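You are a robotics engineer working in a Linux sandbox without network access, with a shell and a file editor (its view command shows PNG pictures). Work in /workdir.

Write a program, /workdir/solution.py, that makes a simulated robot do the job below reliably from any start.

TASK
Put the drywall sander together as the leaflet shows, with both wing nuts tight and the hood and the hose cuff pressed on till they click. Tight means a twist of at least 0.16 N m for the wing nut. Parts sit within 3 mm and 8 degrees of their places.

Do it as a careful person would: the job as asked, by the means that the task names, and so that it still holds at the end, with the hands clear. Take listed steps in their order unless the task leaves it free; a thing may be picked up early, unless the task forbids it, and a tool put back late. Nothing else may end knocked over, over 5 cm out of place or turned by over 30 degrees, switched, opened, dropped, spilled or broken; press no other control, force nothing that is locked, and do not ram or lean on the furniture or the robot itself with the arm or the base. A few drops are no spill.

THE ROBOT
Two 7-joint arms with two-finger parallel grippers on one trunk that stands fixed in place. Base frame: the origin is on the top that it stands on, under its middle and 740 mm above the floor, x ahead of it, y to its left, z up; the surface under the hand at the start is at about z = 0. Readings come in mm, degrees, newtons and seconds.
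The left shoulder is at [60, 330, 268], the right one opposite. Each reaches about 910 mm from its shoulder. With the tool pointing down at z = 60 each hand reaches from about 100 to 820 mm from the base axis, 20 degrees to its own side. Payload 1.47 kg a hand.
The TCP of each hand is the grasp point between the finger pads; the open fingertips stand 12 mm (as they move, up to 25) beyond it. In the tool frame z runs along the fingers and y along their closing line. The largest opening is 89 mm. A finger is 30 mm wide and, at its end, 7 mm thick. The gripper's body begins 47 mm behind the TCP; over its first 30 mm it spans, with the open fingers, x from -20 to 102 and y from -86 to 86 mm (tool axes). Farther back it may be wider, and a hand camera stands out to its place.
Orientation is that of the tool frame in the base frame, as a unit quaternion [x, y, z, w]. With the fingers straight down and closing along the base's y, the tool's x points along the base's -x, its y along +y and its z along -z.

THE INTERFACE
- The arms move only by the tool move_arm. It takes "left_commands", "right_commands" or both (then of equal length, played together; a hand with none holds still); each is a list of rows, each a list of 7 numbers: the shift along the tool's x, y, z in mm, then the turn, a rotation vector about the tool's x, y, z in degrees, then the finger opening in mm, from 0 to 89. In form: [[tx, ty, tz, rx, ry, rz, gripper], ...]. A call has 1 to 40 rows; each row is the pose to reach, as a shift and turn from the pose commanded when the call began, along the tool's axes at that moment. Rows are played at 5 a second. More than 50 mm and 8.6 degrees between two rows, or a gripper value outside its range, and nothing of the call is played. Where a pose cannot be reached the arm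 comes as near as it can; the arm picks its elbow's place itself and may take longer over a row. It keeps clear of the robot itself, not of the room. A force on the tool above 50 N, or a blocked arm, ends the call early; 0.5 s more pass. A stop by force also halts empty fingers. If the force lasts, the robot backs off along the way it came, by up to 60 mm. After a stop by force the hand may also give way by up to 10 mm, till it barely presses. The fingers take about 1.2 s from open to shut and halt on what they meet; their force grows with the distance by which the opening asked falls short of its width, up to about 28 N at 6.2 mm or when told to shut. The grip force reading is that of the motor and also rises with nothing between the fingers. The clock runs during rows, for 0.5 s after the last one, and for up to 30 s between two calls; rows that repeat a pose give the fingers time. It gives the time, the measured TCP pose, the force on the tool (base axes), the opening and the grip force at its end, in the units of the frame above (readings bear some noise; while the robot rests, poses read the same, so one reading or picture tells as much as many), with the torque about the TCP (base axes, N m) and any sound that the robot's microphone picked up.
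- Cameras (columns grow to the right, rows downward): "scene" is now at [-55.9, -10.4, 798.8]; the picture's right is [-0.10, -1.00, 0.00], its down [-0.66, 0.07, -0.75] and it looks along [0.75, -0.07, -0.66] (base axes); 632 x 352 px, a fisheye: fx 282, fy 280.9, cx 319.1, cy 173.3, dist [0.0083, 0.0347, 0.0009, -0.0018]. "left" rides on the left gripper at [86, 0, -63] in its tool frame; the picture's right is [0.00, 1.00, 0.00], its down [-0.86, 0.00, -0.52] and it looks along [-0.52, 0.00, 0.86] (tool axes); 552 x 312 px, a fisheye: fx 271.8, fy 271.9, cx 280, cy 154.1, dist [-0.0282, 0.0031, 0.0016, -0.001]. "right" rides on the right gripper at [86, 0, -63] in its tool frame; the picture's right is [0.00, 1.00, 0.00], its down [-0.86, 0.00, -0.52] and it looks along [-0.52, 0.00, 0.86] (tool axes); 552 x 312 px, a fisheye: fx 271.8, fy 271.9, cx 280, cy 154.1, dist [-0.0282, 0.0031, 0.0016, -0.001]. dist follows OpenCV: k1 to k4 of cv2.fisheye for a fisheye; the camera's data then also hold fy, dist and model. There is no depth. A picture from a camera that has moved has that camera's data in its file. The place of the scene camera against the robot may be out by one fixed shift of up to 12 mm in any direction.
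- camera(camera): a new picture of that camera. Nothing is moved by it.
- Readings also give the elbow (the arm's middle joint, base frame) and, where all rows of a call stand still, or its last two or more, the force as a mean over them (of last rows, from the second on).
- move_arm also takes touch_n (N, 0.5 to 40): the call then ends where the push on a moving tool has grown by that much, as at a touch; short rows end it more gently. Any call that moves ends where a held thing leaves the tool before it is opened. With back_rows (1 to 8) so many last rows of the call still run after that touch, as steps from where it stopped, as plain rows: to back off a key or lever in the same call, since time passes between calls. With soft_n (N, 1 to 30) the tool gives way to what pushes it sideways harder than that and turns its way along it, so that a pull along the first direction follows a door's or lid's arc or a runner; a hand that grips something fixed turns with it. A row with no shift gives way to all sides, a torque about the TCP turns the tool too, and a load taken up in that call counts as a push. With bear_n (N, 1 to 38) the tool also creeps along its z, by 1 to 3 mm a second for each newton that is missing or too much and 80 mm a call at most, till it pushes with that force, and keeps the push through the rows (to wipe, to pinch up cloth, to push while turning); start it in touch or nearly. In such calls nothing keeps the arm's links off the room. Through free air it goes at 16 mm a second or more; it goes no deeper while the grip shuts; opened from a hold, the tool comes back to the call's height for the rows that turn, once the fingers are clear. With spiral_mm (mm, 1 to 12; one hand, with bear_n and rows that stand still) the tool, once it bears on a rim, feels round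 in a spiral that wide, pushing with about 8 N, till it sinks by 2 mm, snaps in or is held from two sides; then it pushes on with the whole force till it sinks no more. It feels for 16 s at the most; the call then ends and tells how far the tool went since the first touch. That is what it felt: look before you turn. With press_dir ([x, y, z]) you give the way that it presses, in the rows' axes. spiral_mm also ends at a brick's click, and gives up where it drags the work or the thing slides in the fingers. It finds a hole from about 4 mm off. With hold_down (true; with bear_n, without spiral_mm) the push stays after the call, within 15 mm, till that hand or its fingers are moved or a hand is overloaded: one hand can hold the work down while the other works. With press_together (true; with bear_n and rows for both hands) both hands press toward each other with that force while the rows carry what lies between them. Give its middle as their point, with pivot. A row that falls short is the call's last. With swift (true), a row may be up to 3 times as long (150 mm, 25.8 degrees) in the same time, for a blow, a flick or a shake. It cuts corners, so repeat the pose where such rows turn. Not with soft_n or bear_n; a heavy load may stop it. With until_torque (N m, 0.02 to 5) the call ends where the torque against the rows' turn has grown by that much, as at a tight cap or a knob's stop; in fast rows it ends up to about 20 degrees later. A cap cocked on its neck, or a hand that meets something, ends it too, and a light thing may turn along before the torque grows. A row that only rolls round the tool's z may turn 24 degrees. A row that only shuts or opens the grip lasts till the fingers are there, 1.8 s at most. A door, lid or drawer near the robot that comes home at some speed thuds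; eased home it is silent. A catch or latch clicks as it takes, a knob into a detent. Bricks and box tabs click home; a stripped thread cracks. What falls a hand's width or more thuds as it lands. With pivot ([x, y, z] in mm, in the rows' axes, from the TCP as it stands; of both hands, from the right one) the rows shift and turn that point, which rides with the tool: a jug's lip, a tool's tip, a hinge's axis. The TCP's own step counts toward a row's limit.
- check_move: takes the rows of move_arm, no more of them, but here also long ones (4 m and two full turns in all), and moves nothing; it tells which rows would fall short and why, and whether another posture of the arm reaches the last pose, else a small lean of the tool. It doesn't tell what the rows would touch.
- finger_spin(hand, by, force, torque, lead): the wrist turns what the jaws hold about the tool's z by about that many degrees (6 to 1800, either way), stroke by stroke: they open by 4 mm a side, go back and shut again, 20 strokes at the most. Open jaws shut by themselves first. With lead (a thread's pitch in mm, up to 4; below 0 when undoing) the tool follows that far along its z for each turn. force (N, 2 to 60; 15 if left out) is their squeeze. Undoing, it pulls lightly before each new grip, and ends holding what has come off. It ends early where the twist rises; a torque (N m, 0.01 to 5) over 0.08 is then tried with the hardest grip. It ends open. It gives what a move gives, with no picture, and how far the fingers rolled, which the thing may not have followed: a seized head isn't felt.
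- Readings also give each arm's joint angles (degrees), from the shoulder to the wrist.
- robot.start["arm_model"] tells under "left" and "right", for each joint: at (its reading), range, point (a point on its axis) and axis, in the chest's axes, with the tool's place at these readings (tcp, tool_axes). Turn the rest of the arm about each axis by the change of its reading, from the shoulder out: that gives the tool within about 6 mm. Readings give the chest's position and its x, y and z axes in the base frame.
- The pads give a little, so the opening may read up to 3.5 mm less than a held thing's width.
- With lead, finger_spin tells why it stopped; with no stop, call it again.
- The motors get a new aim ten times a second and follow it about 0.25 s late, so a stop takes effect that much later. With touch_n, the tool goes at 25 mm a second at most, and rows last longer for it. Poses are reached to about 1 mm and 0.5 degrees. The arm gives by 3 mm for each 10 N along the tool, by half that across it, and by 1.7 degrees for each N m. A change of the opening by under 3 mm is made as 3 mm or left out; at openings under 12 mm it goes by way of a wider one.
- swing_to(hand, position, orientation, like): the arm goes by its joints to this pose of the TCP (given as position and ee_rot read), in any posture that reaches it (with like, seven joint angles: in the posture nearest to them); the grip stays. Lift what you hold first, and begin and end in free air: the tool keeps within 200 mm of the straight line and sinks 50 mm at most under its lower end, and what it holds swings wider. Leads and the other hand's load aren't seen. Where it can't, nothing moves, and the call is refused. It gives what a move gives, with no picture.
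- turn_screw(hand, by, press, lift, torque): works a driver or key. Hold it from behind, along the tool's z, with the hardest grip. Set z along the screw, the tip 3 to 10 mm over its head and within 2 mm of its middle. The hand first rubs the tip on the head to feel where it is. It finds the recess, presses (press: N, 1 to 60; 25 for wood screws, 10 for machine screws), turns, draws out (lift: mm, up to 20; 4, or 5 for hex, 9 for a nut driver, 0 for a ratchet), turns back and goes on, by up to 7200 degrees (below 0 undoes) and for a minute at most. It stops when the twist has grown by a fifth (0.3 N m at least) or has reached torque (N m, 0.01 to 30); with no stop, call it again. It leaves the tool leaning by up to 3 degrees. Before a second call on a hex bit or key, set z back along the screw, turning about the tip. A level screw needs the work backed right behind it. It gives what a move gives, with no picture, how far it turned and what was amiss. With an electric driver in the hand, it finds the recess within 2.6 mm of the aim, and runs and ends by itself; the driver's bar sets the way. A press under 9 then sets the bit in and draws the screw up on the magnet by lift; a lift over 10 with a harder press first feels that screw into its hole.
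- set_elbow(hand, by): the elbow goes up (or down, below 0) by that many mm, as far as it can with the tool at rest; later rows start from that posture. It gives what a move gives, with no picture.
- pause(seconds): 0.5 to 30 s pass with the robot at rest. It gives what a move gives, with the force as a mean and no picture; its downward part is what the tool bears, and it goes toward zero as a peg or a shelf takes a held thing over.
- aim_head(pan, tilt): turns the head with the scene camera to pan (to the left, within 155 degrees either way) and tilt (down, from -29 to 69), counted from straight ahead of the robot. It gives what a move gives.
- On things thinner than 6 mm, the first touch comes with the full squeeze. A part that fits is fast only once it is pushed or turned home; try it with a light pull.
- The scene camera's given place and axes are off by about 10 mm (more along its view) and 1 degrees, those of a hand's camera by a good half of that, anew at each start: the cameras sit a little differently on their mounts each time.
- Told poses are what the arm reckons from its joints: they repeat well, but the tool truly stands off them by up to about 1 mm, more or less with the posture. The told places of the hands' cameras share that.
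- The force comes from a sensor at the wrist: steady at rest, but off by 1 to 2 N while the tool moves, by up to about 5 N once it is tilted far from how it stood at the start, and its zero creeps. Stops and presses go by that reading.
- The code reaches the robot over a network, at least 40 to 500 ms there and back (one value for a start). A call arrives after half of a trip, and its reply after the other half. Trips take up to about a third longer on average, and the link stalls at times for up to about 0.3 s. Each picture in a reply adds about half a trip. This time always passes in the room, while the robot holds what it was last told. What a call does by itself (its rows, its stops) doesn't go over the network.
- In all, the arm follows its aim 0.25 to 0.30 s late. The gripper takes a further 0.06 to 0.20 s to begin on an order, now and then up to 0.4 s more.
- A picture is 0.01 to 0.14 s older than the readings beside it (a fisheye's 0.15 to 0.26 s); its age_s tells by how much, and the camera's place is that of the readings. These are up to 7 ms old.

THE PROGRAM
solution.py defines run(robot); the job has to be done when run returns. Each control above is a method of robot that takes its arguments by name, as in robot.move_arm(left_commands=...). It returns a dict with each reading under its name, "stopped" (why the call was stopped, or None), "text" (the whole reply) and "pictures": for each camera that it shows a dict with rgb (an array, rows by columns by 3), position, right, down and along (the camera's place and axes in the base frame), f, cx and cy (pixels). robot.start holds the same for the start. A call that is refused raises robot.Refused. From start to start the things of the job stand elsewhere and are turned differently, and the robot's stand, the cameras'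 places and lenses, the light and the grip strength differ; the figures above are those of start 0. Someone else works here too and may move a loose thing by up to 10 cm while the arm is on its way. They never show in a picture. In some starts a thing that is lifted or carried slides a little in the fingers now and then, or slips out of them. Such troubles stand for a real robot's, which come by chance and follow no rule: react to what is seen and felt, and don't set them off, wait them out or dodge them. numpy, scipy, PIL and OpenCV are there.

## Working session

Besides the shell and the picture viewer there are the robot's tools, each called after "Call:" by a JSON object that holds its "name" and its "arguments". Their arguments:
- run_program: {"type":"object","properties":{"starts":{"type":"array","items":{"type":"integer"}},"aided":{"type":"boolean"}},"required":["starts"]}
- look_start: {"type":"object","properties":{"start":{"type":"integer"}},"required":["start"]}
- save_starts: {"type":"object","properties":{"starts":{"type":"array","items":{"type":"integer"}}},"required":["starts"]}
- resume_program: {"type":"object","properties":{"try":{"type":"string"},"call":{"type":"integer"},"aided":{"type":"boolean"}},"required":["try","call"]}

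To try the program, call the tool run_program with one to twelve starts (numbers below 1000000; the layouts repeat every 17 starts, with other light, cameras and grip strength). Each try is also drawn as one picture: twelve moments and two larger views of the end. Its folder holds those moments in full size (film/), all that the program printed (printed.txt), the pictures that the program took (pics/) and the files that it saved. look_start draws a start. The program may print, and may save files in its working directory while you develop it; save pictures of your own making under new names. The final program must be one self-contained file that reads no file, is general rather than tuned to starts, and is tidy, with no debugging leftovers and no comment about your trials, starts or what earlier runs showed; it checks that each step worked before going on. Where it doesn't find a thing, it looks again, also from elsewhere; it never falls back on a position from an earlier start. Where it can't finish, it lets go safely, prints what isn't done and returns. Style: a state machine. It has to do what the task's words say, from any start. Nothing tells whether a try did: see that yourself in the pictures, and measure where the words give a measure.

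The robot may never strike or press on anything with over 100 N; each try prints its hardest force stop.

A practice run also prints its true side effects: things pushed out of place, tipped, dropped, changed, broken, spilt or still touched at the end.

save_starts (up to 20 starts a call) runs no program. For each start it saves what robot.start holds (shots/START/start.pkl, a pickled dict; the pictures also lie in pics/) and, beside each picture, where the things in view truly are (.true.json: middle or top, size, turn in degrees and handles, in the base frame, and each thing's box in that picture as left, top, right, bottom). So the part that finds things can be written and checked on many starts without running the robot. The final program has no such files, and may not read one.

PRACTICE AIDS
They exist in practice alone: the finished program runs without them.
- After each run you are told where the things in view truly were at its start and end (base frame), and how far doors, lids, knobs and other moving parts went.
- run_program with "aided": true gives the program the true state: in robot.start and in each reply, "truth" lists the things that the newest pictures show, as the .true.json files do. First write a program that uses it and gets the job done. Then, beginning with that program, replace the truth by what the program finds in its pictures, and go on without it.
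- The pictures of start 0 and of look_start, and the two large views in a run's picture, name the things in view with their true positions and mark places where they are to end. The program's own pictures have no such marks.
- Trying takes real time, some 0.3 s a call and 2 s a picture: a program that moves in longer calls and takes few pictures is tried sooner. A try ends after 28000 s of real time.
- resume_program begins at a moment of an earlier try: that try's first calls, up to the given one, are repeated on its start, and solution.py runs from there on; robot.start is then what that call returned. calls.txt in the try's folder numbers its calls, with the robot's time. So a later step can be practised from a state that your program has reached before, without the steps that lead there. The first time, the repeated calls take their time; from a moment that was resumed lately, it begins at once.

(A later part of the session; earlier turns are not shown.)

```bash
cd /workdir && ls -la . src dev && wc -l src/*.py dev/*.py && cat src/10_geometry.py src/20_parts.py
```

```text
.:
total 104
drwxr-xr-x  8 agent agent  4096 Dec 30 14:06 .
drwxr-xr-x 22 root  root   4096 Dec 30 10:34 ..
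drwxr-xr-x  2 agent agent  4096 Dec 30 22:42 dev
drwxr-xr-x  2 agent agent  4096 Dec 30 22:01 pics
drwxr-xr-x 43 agent agent  4096 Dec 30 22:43 runs
drwxr-xr-x 19 agent agent  4096 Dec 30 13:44 shots
-rw-r--r--  1 agent agent 71425 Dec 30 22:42 solution.py
drwxr-xr-x  2 agent agent  4096 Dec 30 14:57 src
drwxr-xr-x  3 agent agent  4096 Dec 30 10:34 start0

dev:
total 132
drwxr-xr-x 2 agent agent 4096 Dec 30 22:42 .
drwxr-xr-x 8 agent agent 4096 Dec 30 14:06 ..
-rw-r--r-- 1 agent agent  595 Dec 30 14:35 build.py
-rw-r--r-- 1 agent agent 2328 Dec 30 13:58 cal0.py
-rw-r--r-- 1 agent agent  224 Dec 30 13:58 cal_r.npy
-rw-r--r-- 1 agent agent 2772 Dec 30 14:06 collect.py
-rw-r--r-- 1 agent agent 2600 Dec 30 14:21 ds.py
-rw-r--r-- 1 agent agent 1305 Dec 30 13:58 e1.py
-rw-r--r-- 1 agent agent  484 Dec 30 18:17 hand.py
-rw-r--r-- 1 agent agent 1881 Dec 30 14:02 kin0.py
-rw-r--r-- 1 agent agent 2267 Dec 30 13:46 lib0.py
-rw-r--r-- 1 agent agent 1982 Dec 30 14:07 mock.py
-rw-r--r-- 1 agent agent  518 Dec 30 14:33 show.py
-rw-r--r-- 1 agent agent 1265 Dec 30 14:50 t1.py
-rw-r--r-- 1 agent agent 1042 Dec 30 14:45 t2.py
-rw-r--r-- 1 agent agent 1143 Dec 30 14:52 t3.py
-rw-r--r-- 1 agent agent  703 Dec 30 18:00 t4.py
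-rw-r--r-- 1 agent agent 1209 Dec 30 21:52 v1.py
-rw-r--r-- 1 agent agent  722 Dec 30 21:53 v2.py
-rw-r--r-- 1 agent agent 1301 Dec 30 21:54 v3.py
-rw-r--r-- 1 agent agent 3382 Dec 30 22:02 v4.py
-rw-r--r-- 1 agent agent 1747 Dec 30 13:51 vis.py
-rw-r--r-- 1 agent agent 2244 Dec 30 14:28 x1.py
-rw-r--r-- 1 agent agent  974 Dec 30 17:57 x2.py
-rw-r--r-- 1 agent agent  996 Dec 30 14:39 x3.py
-rw-r--r-- 1 agent agent  660 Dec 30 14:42 x4.py
-rw-r--r-- 1 agent agent 1145 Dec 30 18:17 x5.py
-rw-r--r-- 1 agent agent 1781 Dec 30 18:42 x6.py
-rw-r--r-- 1 agent agent 1375 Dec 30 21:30 x7.py
-rw-r--r-- 1 agent agent 1878 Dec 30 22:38 x8.py
-rw-r--r-- 1 agent agent 1960 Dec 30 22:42 x9.py
-rw-r--r-- 1 agent agent 7137 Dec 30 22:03 xlib.py

src:
total 80
drwxr-xr-x 2 agent agent  4096 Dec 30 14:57 .
drwxr-xr-x 8 agent agent  4096 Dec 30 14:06 ..
-rw-r--r-- 1 agent agent  5447 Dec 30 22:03 10_geometry.py
-rw-r--r-- 1 agent agent  5772 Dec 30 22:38 20_parts.py
-rw-r--r-- 1 agent agent 15199 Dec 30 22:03 25_vision.py
-rw-r--r-- 1 agent agent 21119 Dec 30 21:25 30_arms.py
-rw-r--r-- 1 agent agent 12318 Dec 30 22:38 40_grasps.py
   166 src/10_geometry.py
   114 src/20_parts.py
   300 src/25_vision.py
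   416 src/30_arms.py
   224 src/40_grasps.py
     9 dev/build.py
    43 dev/cal0.py
    47 dev/collect.py
    43 dev/ds.py
    25 dev/e1.py
    11 dev/hand.py
    32 dev/kin0.py
    43 dev/lib0.py
    39 dev/mock.py
    12 dev/show.py
    19 dev/t1.py
    20 dev/t2.py
    18 dev/t3.py
    14 dev/t4.py
    27 dev/v1.py
    12 dev/v2.py
    22 dev/v3.py
    56 dev/v4.py
    31 dev/vis.py
    39 dev/x1.py
    14 dev/x2.py
    17 dev/x3.py
    11 dev/x4.py
    14 dev/x5.py
    21 dev/x6.py
    23 dev/x7.py
    19 dev/x8.py
    23 dev/x9.py
   105 dev/xlib.py
  2029 total
"""Assembles the drywall sander as its leaflet shows.

Order of work: clamp bars, wing nuts, dust grid, hood, suction ring, hose cuff.
Parts are found by fitting their outlines to the hand cameras' pictures, stood
upright where they lie on their side, and fitted by feel. Lengths are in mm,
angles in degrees, and a pose is a 4 x 4 matrix in the base frame.
"""
import itertools

import cv2
import numpy as np
from scipy.optimize import least_squares
from scipy.spatial.transform import Rotation

UP = np.array([0.0, 0.0, 1.0])


class Setback(Exception):
    """A step did not work out; the state machine looks again and retries."""


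# ---------------------------------------------------------------- geometry

def pose(turn=None, at=(0, 0, 0)):
    out = np.eye(4)
    if turn is not None:
        out[:3, :3] = turn
    out[:3, 3] = at
    return out


def shift(x=0.0, y=0.0, z=0.0):
    return pose(None, (x, y, z))


def spin(x=0.0, y=0.0, z=0.0):
    return pose(Rotation.from_rotvec([x, y, z], degrees=True).as_matrix())


def inverse(T):
    return pose(T[:3, :3].T, -T[:3, :3].T @ T[:3, 3])


def apply(T, points):
    """Points given in a pose's frame (or in each of many), in the base frame."""
    points = np.asarray(points, float)
    if T.ndim == 2:
        return points @ T[:3, :3].T + T[:3, 3]
    return points @ np.swapaxes(T[..., :3, :3], -1, -2) + T[..., None, :3, 3]


def turn_vector(T):
    return Rotation.from_matrix(T[..., :3, :3]).as_rotvec(degrees=True)


def gap(A, B):
    """Distance and angle between two poses."""
    step = inverse(A) @ B
    return np.linalg.norm(step[:3, 3]), np.linalg.norm(turn_vector(step))


def angle_between(a, b):
    cosine = np.dot(a, b) / np.linalg.norm(a) / np.linalg.norm(b)
    return np.degrees(np.arccos(np.clip(cosine, -1, 1)))


def heading(vector):
    return np.degrees(np.arctan2(vector[1], vector[0]))


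def wrap(angle, period=360.0):
    return (angle + period / 2) % period - period / 2


def lean_of(axis):
    """The turn vector that takes the vertical to this axis."""
    across = np.cross(UP, axis)
    size = np.linalg.norm(across)
    return across / size * angle_between(UP, axis) if size > 1e-9 else np.zeros(3)


def about(point, turn):
    return shift(*point) @ turn @ shift(*-np.asarray(point, float))


FINGERS_DOWN = spin(y=180)


def tool_pose(at, yaw, pitch=0.0):
    """Fingers down, the camera looking towards yaw; a pitch below 0 lifts the camera."""
    return shift(*at) @ spin(z=yaw) @ spin(y=-pitch) @ FINGERS_DOWN


def tool_angles(T):
    """A tool's orientation as its lean off the vertical and the yaw that is left."""
    lean = lean_of(-T[:3, 2])
    return lean, heading(-(spin(*-lean) @ T)[:3, 0])


def tool_line(A, B, extra_yaw=0.0, step=40.0, turn=8.0):
    """Evenly spaced tool poses from A (left out) to B."""
    (lean_a, yaw_a), (lean_b, yaw_b) = tool_angles(A), tool_angles(B)
    yaw = wrap(yaw_b - yaw_a) + extra_yaw
    sweep = np.hypot(yaw, np.linalg.norm(lean_b - lean_a))
    count = int(np.ceil(max(np.linalg.norm(B[:3, 3] - A[:3, 3]) / step, sweep / turn, 1)))
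    while True:
        part = np.linspace(0, 1, count + 1)[:, None]
        turns = (Rotation.from_rotvec(lean_a + part * (lean_b - lean_a), degrees=True)
                 * Rotation.from_rotvec((yaw_a + part * yaw) * UP, degrees=True))
        if np.degrees((turns[:-1].inv() * turns[1:]).magnitude().max()) <= turn + 0.01:
            break
        count += 1
    line = np.tile(np.eye(4), (count + 1, 1, 1))
    line[:, :3, :3] = turns.as_matrix() @ FINGERS_DOWN[:3, :3]
    line[:, :3, 3] = A[:3, 3] + part * (B[:3, 3] - A[:3, 3])
    return list(line[1:])


def raised(T, height):
    return shift(z=max(height - T[2, 3], 0)) @ T


def polyline(start, corners):
    return [T for A, B in zip([start, *corners], corners) for T in tool_line(A, B)]


class Solid:
    """A convex piece: its corners, and the box or upright cylinder round them, with its edges rounded off."""

    def __init__(self, corners, cylinder=False, rounding=0.0):
        self.corners = np.array(corners, float)
        low, high = self.corners.min(0), self.corners.max(0)
        self.middle, self.half = (low + high) / 2, (high - low) / 2
        self.cylinder, self.rounding = cylinder, rounding

    def distance(self, points):
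        offset = np.abs(points - self.middle)
        if self.cylinder:
            radial = np.hypot(offset[..., 0], offset[..., 1]) - self.half[0]
            beyond = np.stack([radial, offset[..., 2] - self.half[2]], -1)
        else:
            beyond = offset - self.half + self.rounding
        return np.linalg.norm(np.maximum(beyond, 0), axis=-1) + np.minimum(beyond.max(-1), 0) - self.rounding


def box(x, y, z):
    return Solid(list(itertools.product(x, y, z)))


def rounded_box(x, y, z, radius):
    cores = np.array(list(itertools.product(*[(low + radius, high - radius) for low, high in (x, y, z)])))
    ways = np.array([way for way in itertools.product((-1, 0, 1), repeat=3) if any(way)])
    ways = radius * ways / np.linalg.norm(ways, axis=1, keepdims=True)
    return Solid((cores[:, None] + ways).reshape(-1, 3), rounding=radius)


def drum(profile, x=0.0):
    """A round piece from (height, radius) pairs."""
    angles = np.linspace(0, 2 * np.pi, 24, endpoint=False)
    return Solid([(x + r * np.cos(a), r * np.sin(a), z) for z, r in profile for a in angles], cylinder=True)


def both(size):
    return (-size, size)


# ---------------------------------------------------------------- the parts

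PLATE_TOP = 14.0
STUD_X, STUD_TOP, PORT_X = 120.0, 34.0, 60.0
PLATE_HOLES = np.array([(x, y, PLATE_TOP) for x in range(-60, 61, 30) for y in both(12)], float)
HALF_TURN, FULL_TURN = range(0, 180, 10), range(0, 360, 12)
BOARD_HALF, BOARD_FLOOR, BOARD_RIM = (125.0, 120.0), 6.0, 12.0


class Shape:
    """A rigid thing as convex solids; upright, its origin lies in the middle of its foot."""

    def __init__(self, name, solids, mask=None, rests=()):
        self.name, self.solids, self.mask, self.rests = name, solids, mask, rests
        self.corners = np.vstack([solid.corners for solid in solids])
        self.middle = (self.corners.min(0) + self.corners.max(0)) / 2
        self.half = self.corners.max(0) - self.middle
        self.radius = np.linalg.norm(self.corners - self.middle, axis=1).max()
        spread = [solid.middle + solid.half * np.array(cell) * ((0.8, 0.8, 1) if solid.cylinder else 1)
                  for solid in solids for cell in itertools.product((-1, 0, 1), repeat=3)]
        self.balls = np.c_[np.array(spread), np.ones(len(spread))]

    def distance(self, points):
        return np.min([solid.distance(points) for solid in self.solids], 0)

    def resting(self, turn, at, ground):
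        """The pose in which the shape, turned so, lies on the ground with its middle over a point."""
        middle = apply(turn, self.middle)
        return shift(at[0] - middle[0], at[1] - middle[1], ground - apply(turn, self.corners)[:, 2].min()) @ turn


def wing(side):
    outline = ((6, 2.5), (16.5, 8.5), (19, 16), (17, 21), (11.5, 21), (6, 12))
    return Solid([(x, side * y, z) for x in both(1.5) for y, z in outline])


PLATE = Shape("plate", [box(both(140), both(45), (0, PLATE_TOP)),
                        box(both(82), both(28), (PLATE_TOP, 22))]
              + [drum(((PLATE_TOP, 3), (STUD_TOP, 3)), x=x) for x in both(STUD_X)],
              "untanned", [(spin(), HALF_TURN)])
BAR = Shape("clamp bar", [box(both(13), both(43), (0, 10))], "hood",
            [(spin(), HALF_TURN), (spin(y=90), HALF_TURN)])
NUT = Shape("wing nut", [drum(((0, 7.5), (12, 7))), wing(1), wing(-1)], "grey",
            [(spin(), HALF_TURN)] + [(spin(y=90) @ spin(z=roll), FULL_TURN) for roll in (-19, 0, 19)])
GRID = Shape("dust grid", [box(both(77), both(23), (0, 6)), box(both(24), both(4), (6, 21))], "slats",
             [(spin(), HALF_TURN)])
HOOD = Shape("hood", [box(both(84.7), both(30.8), (0, 27)), drum(((27, 16), (74, 15.5)), x=PORT_X),
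                      box((-80, -64), both(10), (27, 61)), box((10, 26), both(10), (27, 61)),
                      rounded_box((-82, 28), both(14), (60, 80), 6)], "hood",
             [(spin(x=roll), FULL_TURN) for roll in (0, 108, -108)])
RING = Shape("suction ring", [drum(((0, 21.5), (18, 21.5)))], "red",
             [(spin(), [0]), (spin(y=90), HALF_TURN)])
CUFF = Shape("hose cuff", [drum(((0, 20), (27.5, 20))), drum(((27.5, 18), (60, 17.8)))], "black",
             [(spin(), [0]), (spin(y=180), [0]), (spin(y=94), FULL_TURN)])
BOARD = Shape("board", [box(both(BOARD_HALF[0]), both(BOARD_HALF[1]), (0, BOARD_FLOOR))])
RIM = Shape("rim", [box(s * (BOARD_HALF[0] - np.array([0, 5])), both(BOARD_HALF[1]), (0, BOARD_RIM)) for s in both(1)]
            + [box(both(BOARD_HALF[0]), s * (BOARD_HALF[1] - np.array([0, 5])), (0, BOARD_RIM)) for s in both(1)])
LEAFLET_LEAN = 27.0
LEAFLET = Shape("leaflet", [box((0, 140), both(212), (-70, 300))])
ARM_BASE = Shape("arm base", [drum(((0, 64), (14, 64))), drum(((0, 48), (200, 48)))])
COLUMN = Shape("column", [drum(((0, 60), (150, 60))), drum(((150, 45), (900, 45)), x=-15)])


class Thing:
    def __init__(self, shape, place):
        self.shape, self.place = shape, place

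    @property
    def middle(self):
        return apply(self.place, self.shape.middle)

    def distance(self, balls):
        """Least distance of each set of balls from this thing, up to 40."""
        centres, radii = apply(inverse(self.place), balls[..., :3].reshape(-1, 3)), balls[..., 3].ravel()
        near = (np.abs(centres - self.shape.middle) - self.shape.half).max(1) - radii < 40
        distance = np.full(len(radii), 40.0)
        distance[near] = self.shape.distance(centres[near]) - radii[near]
        return distance.reshape(balls.shape[:-1]).min(-1)


class Room:
    """What stands on the table, for keeping clear of it."""

    def __init__(self, shoulders):
        self.things = [Thing(COLUMN, shift())] + [Thing(ARM_BASE, shift(*at[:2])) for at in shoulders]

    def all(self, shape):
        return [thing for thing in self.things if thing.shape is shape]

    def ground(self, points):
        """Height of the table or board under points."""
        points = np.asarray(points, float)
        height = np.zeros(points.shape[:-1])
        for board in self.all(BOARD):
            inside = np.all(np.abs(apply(inverse(board.place), points)[..., :2]) < BOARD_HALF, -1)
            height = np.where(inside, BOARD_FLOOR, height)
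        return height

    def headroom(self, balls):
        """Least height of each set of balls (sets x balls x 4) over the table and the boards."""
        return (balls[..., 2] - balls[..., 3] - self.ground(balls[..., :3])).min(-1)

    def elbowroom(self, balls, without=()):
        """Least distance of each set of balls from the things, up to 40."""
        least = np.full(len(balls), 40.0)
        for thing in self.things:
            if thing.place is not None and thing.shape is not BOARD and thing not in without:
                least = np.minimum(least, thing.distance(balls))
        return least

    def clearance(self, balls, without=()):
        return np.minimum(self.headroom(balls), self.elbowroom(balls, without))
```

```bash
cd /workdir && cat src/25_vision.py
```

```text
# ---------------------------------------------------------------- seeing

def ramp(value, zero, one):
    return np.clip((value - zero) / (one - zero), 0, 1).astype(np.float32)


def sample(image, pixels):
    pixels = np.asarray(pixels, np.float32)
    return cv2.remap(image, pixels[..., 0], pixels[..., 1], cv2.INTER_LINEAR, borderValue=0)


def soften(image, sigma):
    small = cv2.resize(image, None, fx=1 / 8, fy=1 / 8, interpolation=cv2.INTER_AREA)
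    return cv2.resize(cv2.GaussianBlur(small, (0, 0), sigma / 8), image.shape[::-1])


def filled(mask):
    """A mask without its holes."""
    solid = np.zeros(mask.shape, np.uint8)
    rims, _ = cv2.findContours((mask > 0.5).astype(np.uint8), cv2.RETR_EXTERNAL, cv2.CHAIN_APPROX_SIMPLE)
    cv2.drawContours(solid, [rim for rim in rims if cv2.contourArea(rim) < 0.15 * mask.size], -1, 1, -1)
    return np.maximum(mask, cv2.erode(solid, np.ones((3, 3))))


class Picture:
    """A hand camera's picture, with its geometry and its colour masks."""

    def __init__(self, data, arm):
        self.data, self.arm = data, arm
        self.tool, self.opening = arm.tool, arm.width
        axes = np.array([data["right"], data["down"], data["along"]], float).T
        self.told = inverse(self.tool) @ pose(Rotation.from_matrix(axes).as_matrix(), data["position"])
        self.rgb = np.asarray(data["rgb"], np.float32)
        self.size = self.rgb.shape[1::-1]
        self.lit = cv2.erode((cv2.blur(self.rgb.max(2), (5, 5)) > 6).astype(np.uint8), np.ones((7, 7)))
        self.masks = self.colour_masks()

    def colour_masks(self):
        """Soft masks, judged against the tan of the table so that a colour cast drops out."""
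        red, green, blue = np.moveaxis(np.log(cv2.GaussianBlur(self.rgb, (0, 0), 0.7) + 6), 2, 0)
        warmth, redness = red - blue, red - green
        tan = (warmth > 0.25) & (warmth < 0.9) & (redness > 0.1 * warmth) & (redness < 0.6 * warmth) & (green > 4)
        if tan.sum() < 500:
            tan = self.lit > 0
        warmth, redness = warmth - np.median(warmth[tan]), redness - np.median(redness[tan])
        light = green - np.median(green[tan])
        table = ((np.abs(warmth) < 0.12) & (np.abs(redness) < 0.12) & (self.lit > 0)).astype(np.float32)
        self.light = light - soften(light * table, 40) / (soften(table, 40) + 0.02)
        masks = {"blue": ramp(warmth, -0.8, -1.3), "red": filled(ramp(redness, 0.3, 0.7))}
        plain = (1 - ramp(warmth, -0.8, -1.1)) * (1 - masks["red"]) * self.lit
        black = ramp(self.light, -0.35, -0.6) * ramp(self.light + 2.5 * warmth, -0.7, -1.1)
        masks["black"] = filled(black * plain)
        masks["untanned"] = ramp(warmth, -0.13, -0.31)
        masks["grey"] = masks["untanned"] * plain
        masks["white"] = masks["grey"] * ramp(self.light, -0.45, -0.2)
        masks["slats"] = filled(cv2.morphologyEx(masks["white"], cv2.MORPH_CLOSE, np.ones((3, 3))))
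        masks["hood"] = np.maximum(ramp(warmth, -0.7, -1.1), black)
        return masks

    def camera(self, mount=None):
        mount = self.arm.mount if mount is None else mount
        return self.tool @ pose(mount[:3, :3] @ self.told[:3, :3], self.told[:3, 3] + mount[:3, 3])

    @property
    def eye(self):
        return self.camera()[:3, 3]

    def project(self, points, mount=None):
        x, y, z = np.moveaxis(apply(inverse(self.camera(mount)), points), -1, 0)
        off = np.hypot(x, y) + 1e-9
        angle = np.minimum(np.arctan2(off, z), 1.5)
        bent = angle * np.polyval([*self.data["dist"][::-1], 1], angle ** 2) / off
        return np.stack([self.data["cx"] + self.data["f"] * bent * x, self.data["cy"] + self.data["fy"] * bent * y], -1)

    def open_view(self, hidden=()):
        """Where the picture is not covered by the fingers or by the things named."""
        view = self.lit.copy()
        covers = [(self.tool, solid) for solid in finger_solids(self.opening)]
        for place, solid in covers + [(thing.place, solid) for thing in hidden for solid in thing.shape.solids]:
            corners = apply(place, solid.corners)
            if apply(inverse(self.camera()), corners)[:, 2].max() > 20:
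                pixels = self.project(np.vstack([corners, (corners + np.roll(corners, 1, 0)) / 2]))
                cv2.fillConvexPoly(view, cv2.convexHull(pixels.round().astype(np.int32)), 0)
        margin = 5 if self.arm.calibrated else 25
        return cv2.erode(view, np.ones((margin, margin))).astype(np.float32)

    def shows(self, point, margin=20):
        pixel = self.project(point)
        return np.all(pixel > margin) and np.all(pixel < np.array(self.size) - margin)


class Chart:
    """A level plane as a raster, onto which pictures and outlines are cast."""

    def __init__(self, middle, half, scale, yaw=0.0):
        self.frame, self.scale = shift(*middle) @ spin(z=yaw), scale
        self.reach = np.ceil(np.array(half, float) * scale).astype(int)
        self.shape = tuple(2 * self.reach[::-1] + 1)

    def points(self, cells):
        flat = (np.asarray(cells, float) - self.reach) / self.scale
        return apply(self.frame, np.concatenate([flat, np.zeros(flat.shape[:-1] + (1,))], -1))

    def cells(self, points, eye=None):
        """Where points fall on the chart, straight down or as seen from an eye."""
        local = apply(inverse(self.frame), points)
        if eye is not None:
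            eye = apply(inverse(self.frame), eye)
            local = eye + (local - eye) * eye[2] / np.maximum(eye[2] - local[..., 2:], 0.1 * eye[2])
        return local[..., :2] * self.scale + self.reach

    def pixels(self, picture):
        return picture.project(self.points(np.moveaxis(np.indices(self.shape)[::-1], 0, -1)))

    def shadow(self, solids, place, eye):
        image = np.zeros(self.shape, np.uint8)
        for solid in solids:
            hull = cv2.convexHull((self.cells(apply(place, solid.corners), eye) * 16).astype(np.int32))
            cv2.fillConvexPoly(image, hull, 1, shift=4)
        return image


def contour(solids, place, picture, spacing):
    """Points on a shape's outline as a picture sees it (in the shape's frame), with outward normals."""
    eye = picture.eye
    corners = [apply(place, solid.corners) for solid in solids]
    along = np.vstack(corners).mean(0) - eye
    along /= np.linalg.norm(along)
    right = np.cross(picture.camera()[:3, 1], along)
    axes = np.array([right, np.cross(along, right)]) / np.linalg.norm(right)

    def flat(points):
        return (points - eye) @ axes.T / np.maximum((points - eye) @ along, 1)[:, None]

    rims = [points[cv2.convexHull(flat(points).astype(np.float32), returnPoints=False)[:, 0]] for points in corners]
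    found, ahead = [], []
    for rim in rims:
        loop = np.vstack([rim, rim[:1]])
        run = np.r_[0, np.cumsum(np.linalg.norm(np.diff(flat(loop), axis=0), axis=1))]
        marks = np.arange(0.3, run[-1] * np.linalg.norm(rim.mean(0) - eye) / spacing)
        marks *= spacing / np.linalg.norm(rim.mean(0) - eye)
        here, next_ = (np.stack([np.interp(marks + d, run, loop[:, k]) for k in range(3)], 1) for d in (0, 1e-4))
        keep = np.ones(len(here), bool)
        for other in rims:
            if other is not rim:
                a = flat(other)
                edge = np.roll(a, -1, 0) - a
                offset = flat(here)[:, None] - a
                side = (edge[:, 0] * offset[..., 1] - edge[:, 1] * offset[..., 0]) / np.linalg.norm(edge, axis=1)
                keep &= side.min(1) < -0.003
        found.append(here[keep])
        ahead.append(next_[keep])
    found, ahead = np.vstack(found), np.vstack(ahead)
    tangent = picture.project(ahead) - picture.project(found)
    tangent /= np.linalg.norm(tangent, axis=1, keepdims=True) + 1e-12
    return apply(inverse(place), found), np.c_[tangent[:, 1], -tangent[:, 0]]


def edge_search(picture, mask, view, pixels, normals, reach):
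    """How far along each normal a thing ends, how clean that edge is (0 to 1), and whether it is in view."""
    def profile(image, steps):
        return sample(image, pixels[:, None] + steps[..., None] * normals[:, None])

    steps = np.arange(-reach - 3, reach + 3.1, 0.5)
    total = np.c_[np.zeros(len(pixels)), np.cumsum(profile(picture.masks[mask], steps), 1)]
    drop = (2 * total[:, 6:-6] - total[:, :-12] - total[:, 12:]) / 6
    places = steps[5:-6] + 0.25
    offset = places[(drop - 0.25 * (places / reach) ** 2).argmax(1)]
    across = np.arange(-2.5, 2.6, 0.5)
    for _ in range(2):
        colours = profile(picture.rgb, offset[:, None] + across)
        inside, outside = colours[:, :2].mean(1, keepdims=True), colours[:, -2:].mean(1, keepdims=True)
        contrast = np.sum((inside - outside) ** 2, -1)
        share = np.sum((colours - outside) * (inside - outside), -1) / (contrast + 1)
        offset = offset + np.clip(np.sum(np.clip(share[:, 1:-1], 0, 1) - 0.5, 1) / 2, -1, 1)
    ends = offset[:, None] + (-2.5, 2.5)
    inner, outer = profile(picture.masks[mask], ends).T
    visible = profile(view, ends).min(1) > 0.99
    return offset, np.clip(inner - outer, 0, 1) * ramp(contrast[:, 0], 30, 150) * visible, visible


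class Sighting:
    """A pose fitted to pictures; `match` is the share of the outline that lies on clean edges."""

    def __init__(self, place, match):
        self.place, self.match = place, match


def refine(shape, place, looks, spread, reaches=(7, 4, 2.5, 2.5), mask=None):
    """Fits a shape's outline to (picture, open view) pairs.

    spread: how far the pose may stray, as x, y, z and three turns in the shape's own axes.
    """
    start = place
    spacing = max(shape.radius / 25, 1.2)

    def posed(x):
        return shift(*x[:3]) @ start @ about(shape.middle, spin(*x[3:6]))

    x, match = np.zeros(6 + len(looks)), 0.0
    weights = 1 / np.r_[spread, np.full(len(looks), 0.3)]
    for reach in reaches:
        edges, good, seen = [], 0, 0
        for index, (picture, view) in enumerate(looks):
            points, normals = contour(shape.solids, posed(x), picture, spacing)
            pixels = picture.project(apply(posed(x), points))
            offset, clean, visible = edge_search(picture, mask or shape.mask, view, pixels, normals, reach)
            edges.append((picture, points, normals, pixels + offset[:, None] * normals, clean * (clean > 0.3)))
            good += np.sum((clean > 0.4) & (np.abs(offset) < 1.2))
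            seen += max(visible.sum(), 0.4 * len(points))
        match = good / max(seen, 1)

        def misfit(x):
            place = posed(x)
            return np.concatenate([
                (np.sum((target - picture.project(apply(place, points))) * normals, 1) + x[6 + index]) * clean
                for index, (picture, points, normals, target, clean) in enumerate(edges)])

        for _ in range(3):
            error = misfit(x)
            slope = np.array([misfit(x + 0.01 * unit) - error for unit in np.eye(len(x))]).T / 0.01
            trust = 0.3 / (1 + (error / (0.3 * reach)) ** 2)
            x -= np.linalg.solve(slope.T @ (trust[:, None] * slope) + np.diag(weights ** 2),
                                 slope.T @ (trust * error) + weights ** 2 * x)
    return Sighting(posed(x), match)


def search(shape, near, reach, ground, looks):
    """Tries a shape in each way of resting and at each yaw round a point; the likeliest poses first."""
    scale = min(40 / shape.radius, 1.6)
    size = 1.5 * shape.radius + 0.6 * shape.corners[:, 2].max() + 8
    middle = (near[0], near[1], ground)
    small, large = Chart(middle, (size, size), scale), Chart(middle, (size + reach, size + reach), scale)
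    votes = []
    for picture, view in looks:
        pixels = large.pixels(picture)
        votes.append(sample((2 * picture.masks[shape.mask] - 1) * view, pixels))
    band = np.ones((9, 9), np.uint8)
    found = []
    for rest, yaws in shape.rests:
        for yaw in yaws:
            place = shape.resting(spin(z=yaw) @ rest, near, ground)
            score = 0
            for (picture, _), vote in zip(looks, votes):
                inside = small.shadow(shape.solids, place, picture.eye)
                template = (2.0 * inside - cv2.dilate(inside, band)).astype(np.float32)
                score = score + cv2.matchTemplate(vote, template, cv2.TM_CCORR) / max(np.abs(template).sum(), 1)
            _, best, _, cell = cv2.minMaxLoc(score)
            found.append((best / len(looks), shift(*(np.array(cell) - large.reach + small.reach) / scale) @ place))
    return sorted(found, key=lambda item: -item[0])


def find_holes(picture, plate):
    """Pixels of the plate's ten dark holes, as (hole index, pixel) pairs."""
    chart = Chart(apply(plate, (0, 0, PLATE_TOP)), (90, 42), 3.0, heading(plate[:3, 0]))
    pixels = chart.pixels(picture)
    light, view = sample(picture.light, pixels), sample(picture.open_view(), pixels)
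    radius = np.hypot(*np.mgrid[-24:25, -24:25]) / chart.scale
    disc, rim = radius < 4, (radius > 6) & (radius < 7.5)
    darkness = cv2.filter2D(light, -1, rim / rim.sum() - disc / disc.sum()) * (cv2.erode(view, np.ones((41, 41))) > 0.99)
    expected = chart.cells(apply(plate, PLATE_HOLES)).round().astype(int)
    loose = cv2.dilate(darkness, np.ones((13, 13)))
    x, y = (np.arange(-36, 37),) * 2
    total = sum(loose[np.ix_(v + y, u + x)] for u, v in expected)
    offset = np.array(cv2.minMaxLoc(cv2.GaussianBlur(total, (0, 0), 3))[3]) - 36
    holes = []
    for index, (u, v) in enumerate(expected + offset):
        _, best, _, cell = cv2.minMaxLoc(darkness[v - 14:v + 15, u - 14:u + 15])
        u, v = np.array(cell) + (u - 14, v - 14)
        patch = np.exp(light[v - 24:v + 25, u - 24:u + 25])
        if best > 0.3 and patch.shape == disc.shape:
            inside, outside = np.median(patch[disc]), np.median(patch[rim])
            weight = ramp(patch, 0.7 * outside + 0.3 * inside, 0.3 * outside + 0.7 * inside) * (radius < 7)
            if abs(weight.sum() / chart.scale ** 2 / (np.pi * 25) - 1) < 0.25 and weight[rim].mean() < 0.1:
                moments = cv2.moments(weight)
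                centre = np.array([moments["m10"], moments["m01"]]) / moments["m00"] + (u - 24, v - 24)
                holes.append((index, picture.project(chart.points(centre))))
    return holes


def fit_holes(pictures, plate, calibrate=False):
    """The plate's pose from its holes, and with `calibrate` the camera's place on the hand too."""
    seen = [(picture, holes) for picture in pictures for holes in [find_holes(picture, plate)] if len(holes) >= 5]
    if len(seen) < (3 if calibrate else 1):
        return None

    def unpack(x):
        mount = shift(*x[3:6]) @ spin(*x[6:9]) if calibrate else None
        return shift(*x[:2]) @ plate @ spin(z=x[2]), mount

    def misfit(x):
        place, mount = unpack(x)
        errors = [picture.project(apply(place, PLATE_HOLES[[i for i, _ in holes]]), mount) - [p for _, p in holes]
                  for picture, holes in seen]
        return np.r_[np.concatenate(errors).ravel(), x[3:6] / 12, x[6:9] / 1.0]

    fit = least_squares(misfit, np.zeros(9 if calibrate else 3), loss="soft_l1", f_scale=0.7)
    return *unpack(fit.x), np.sqrt(np.mean(fit.fun ** 2))
```

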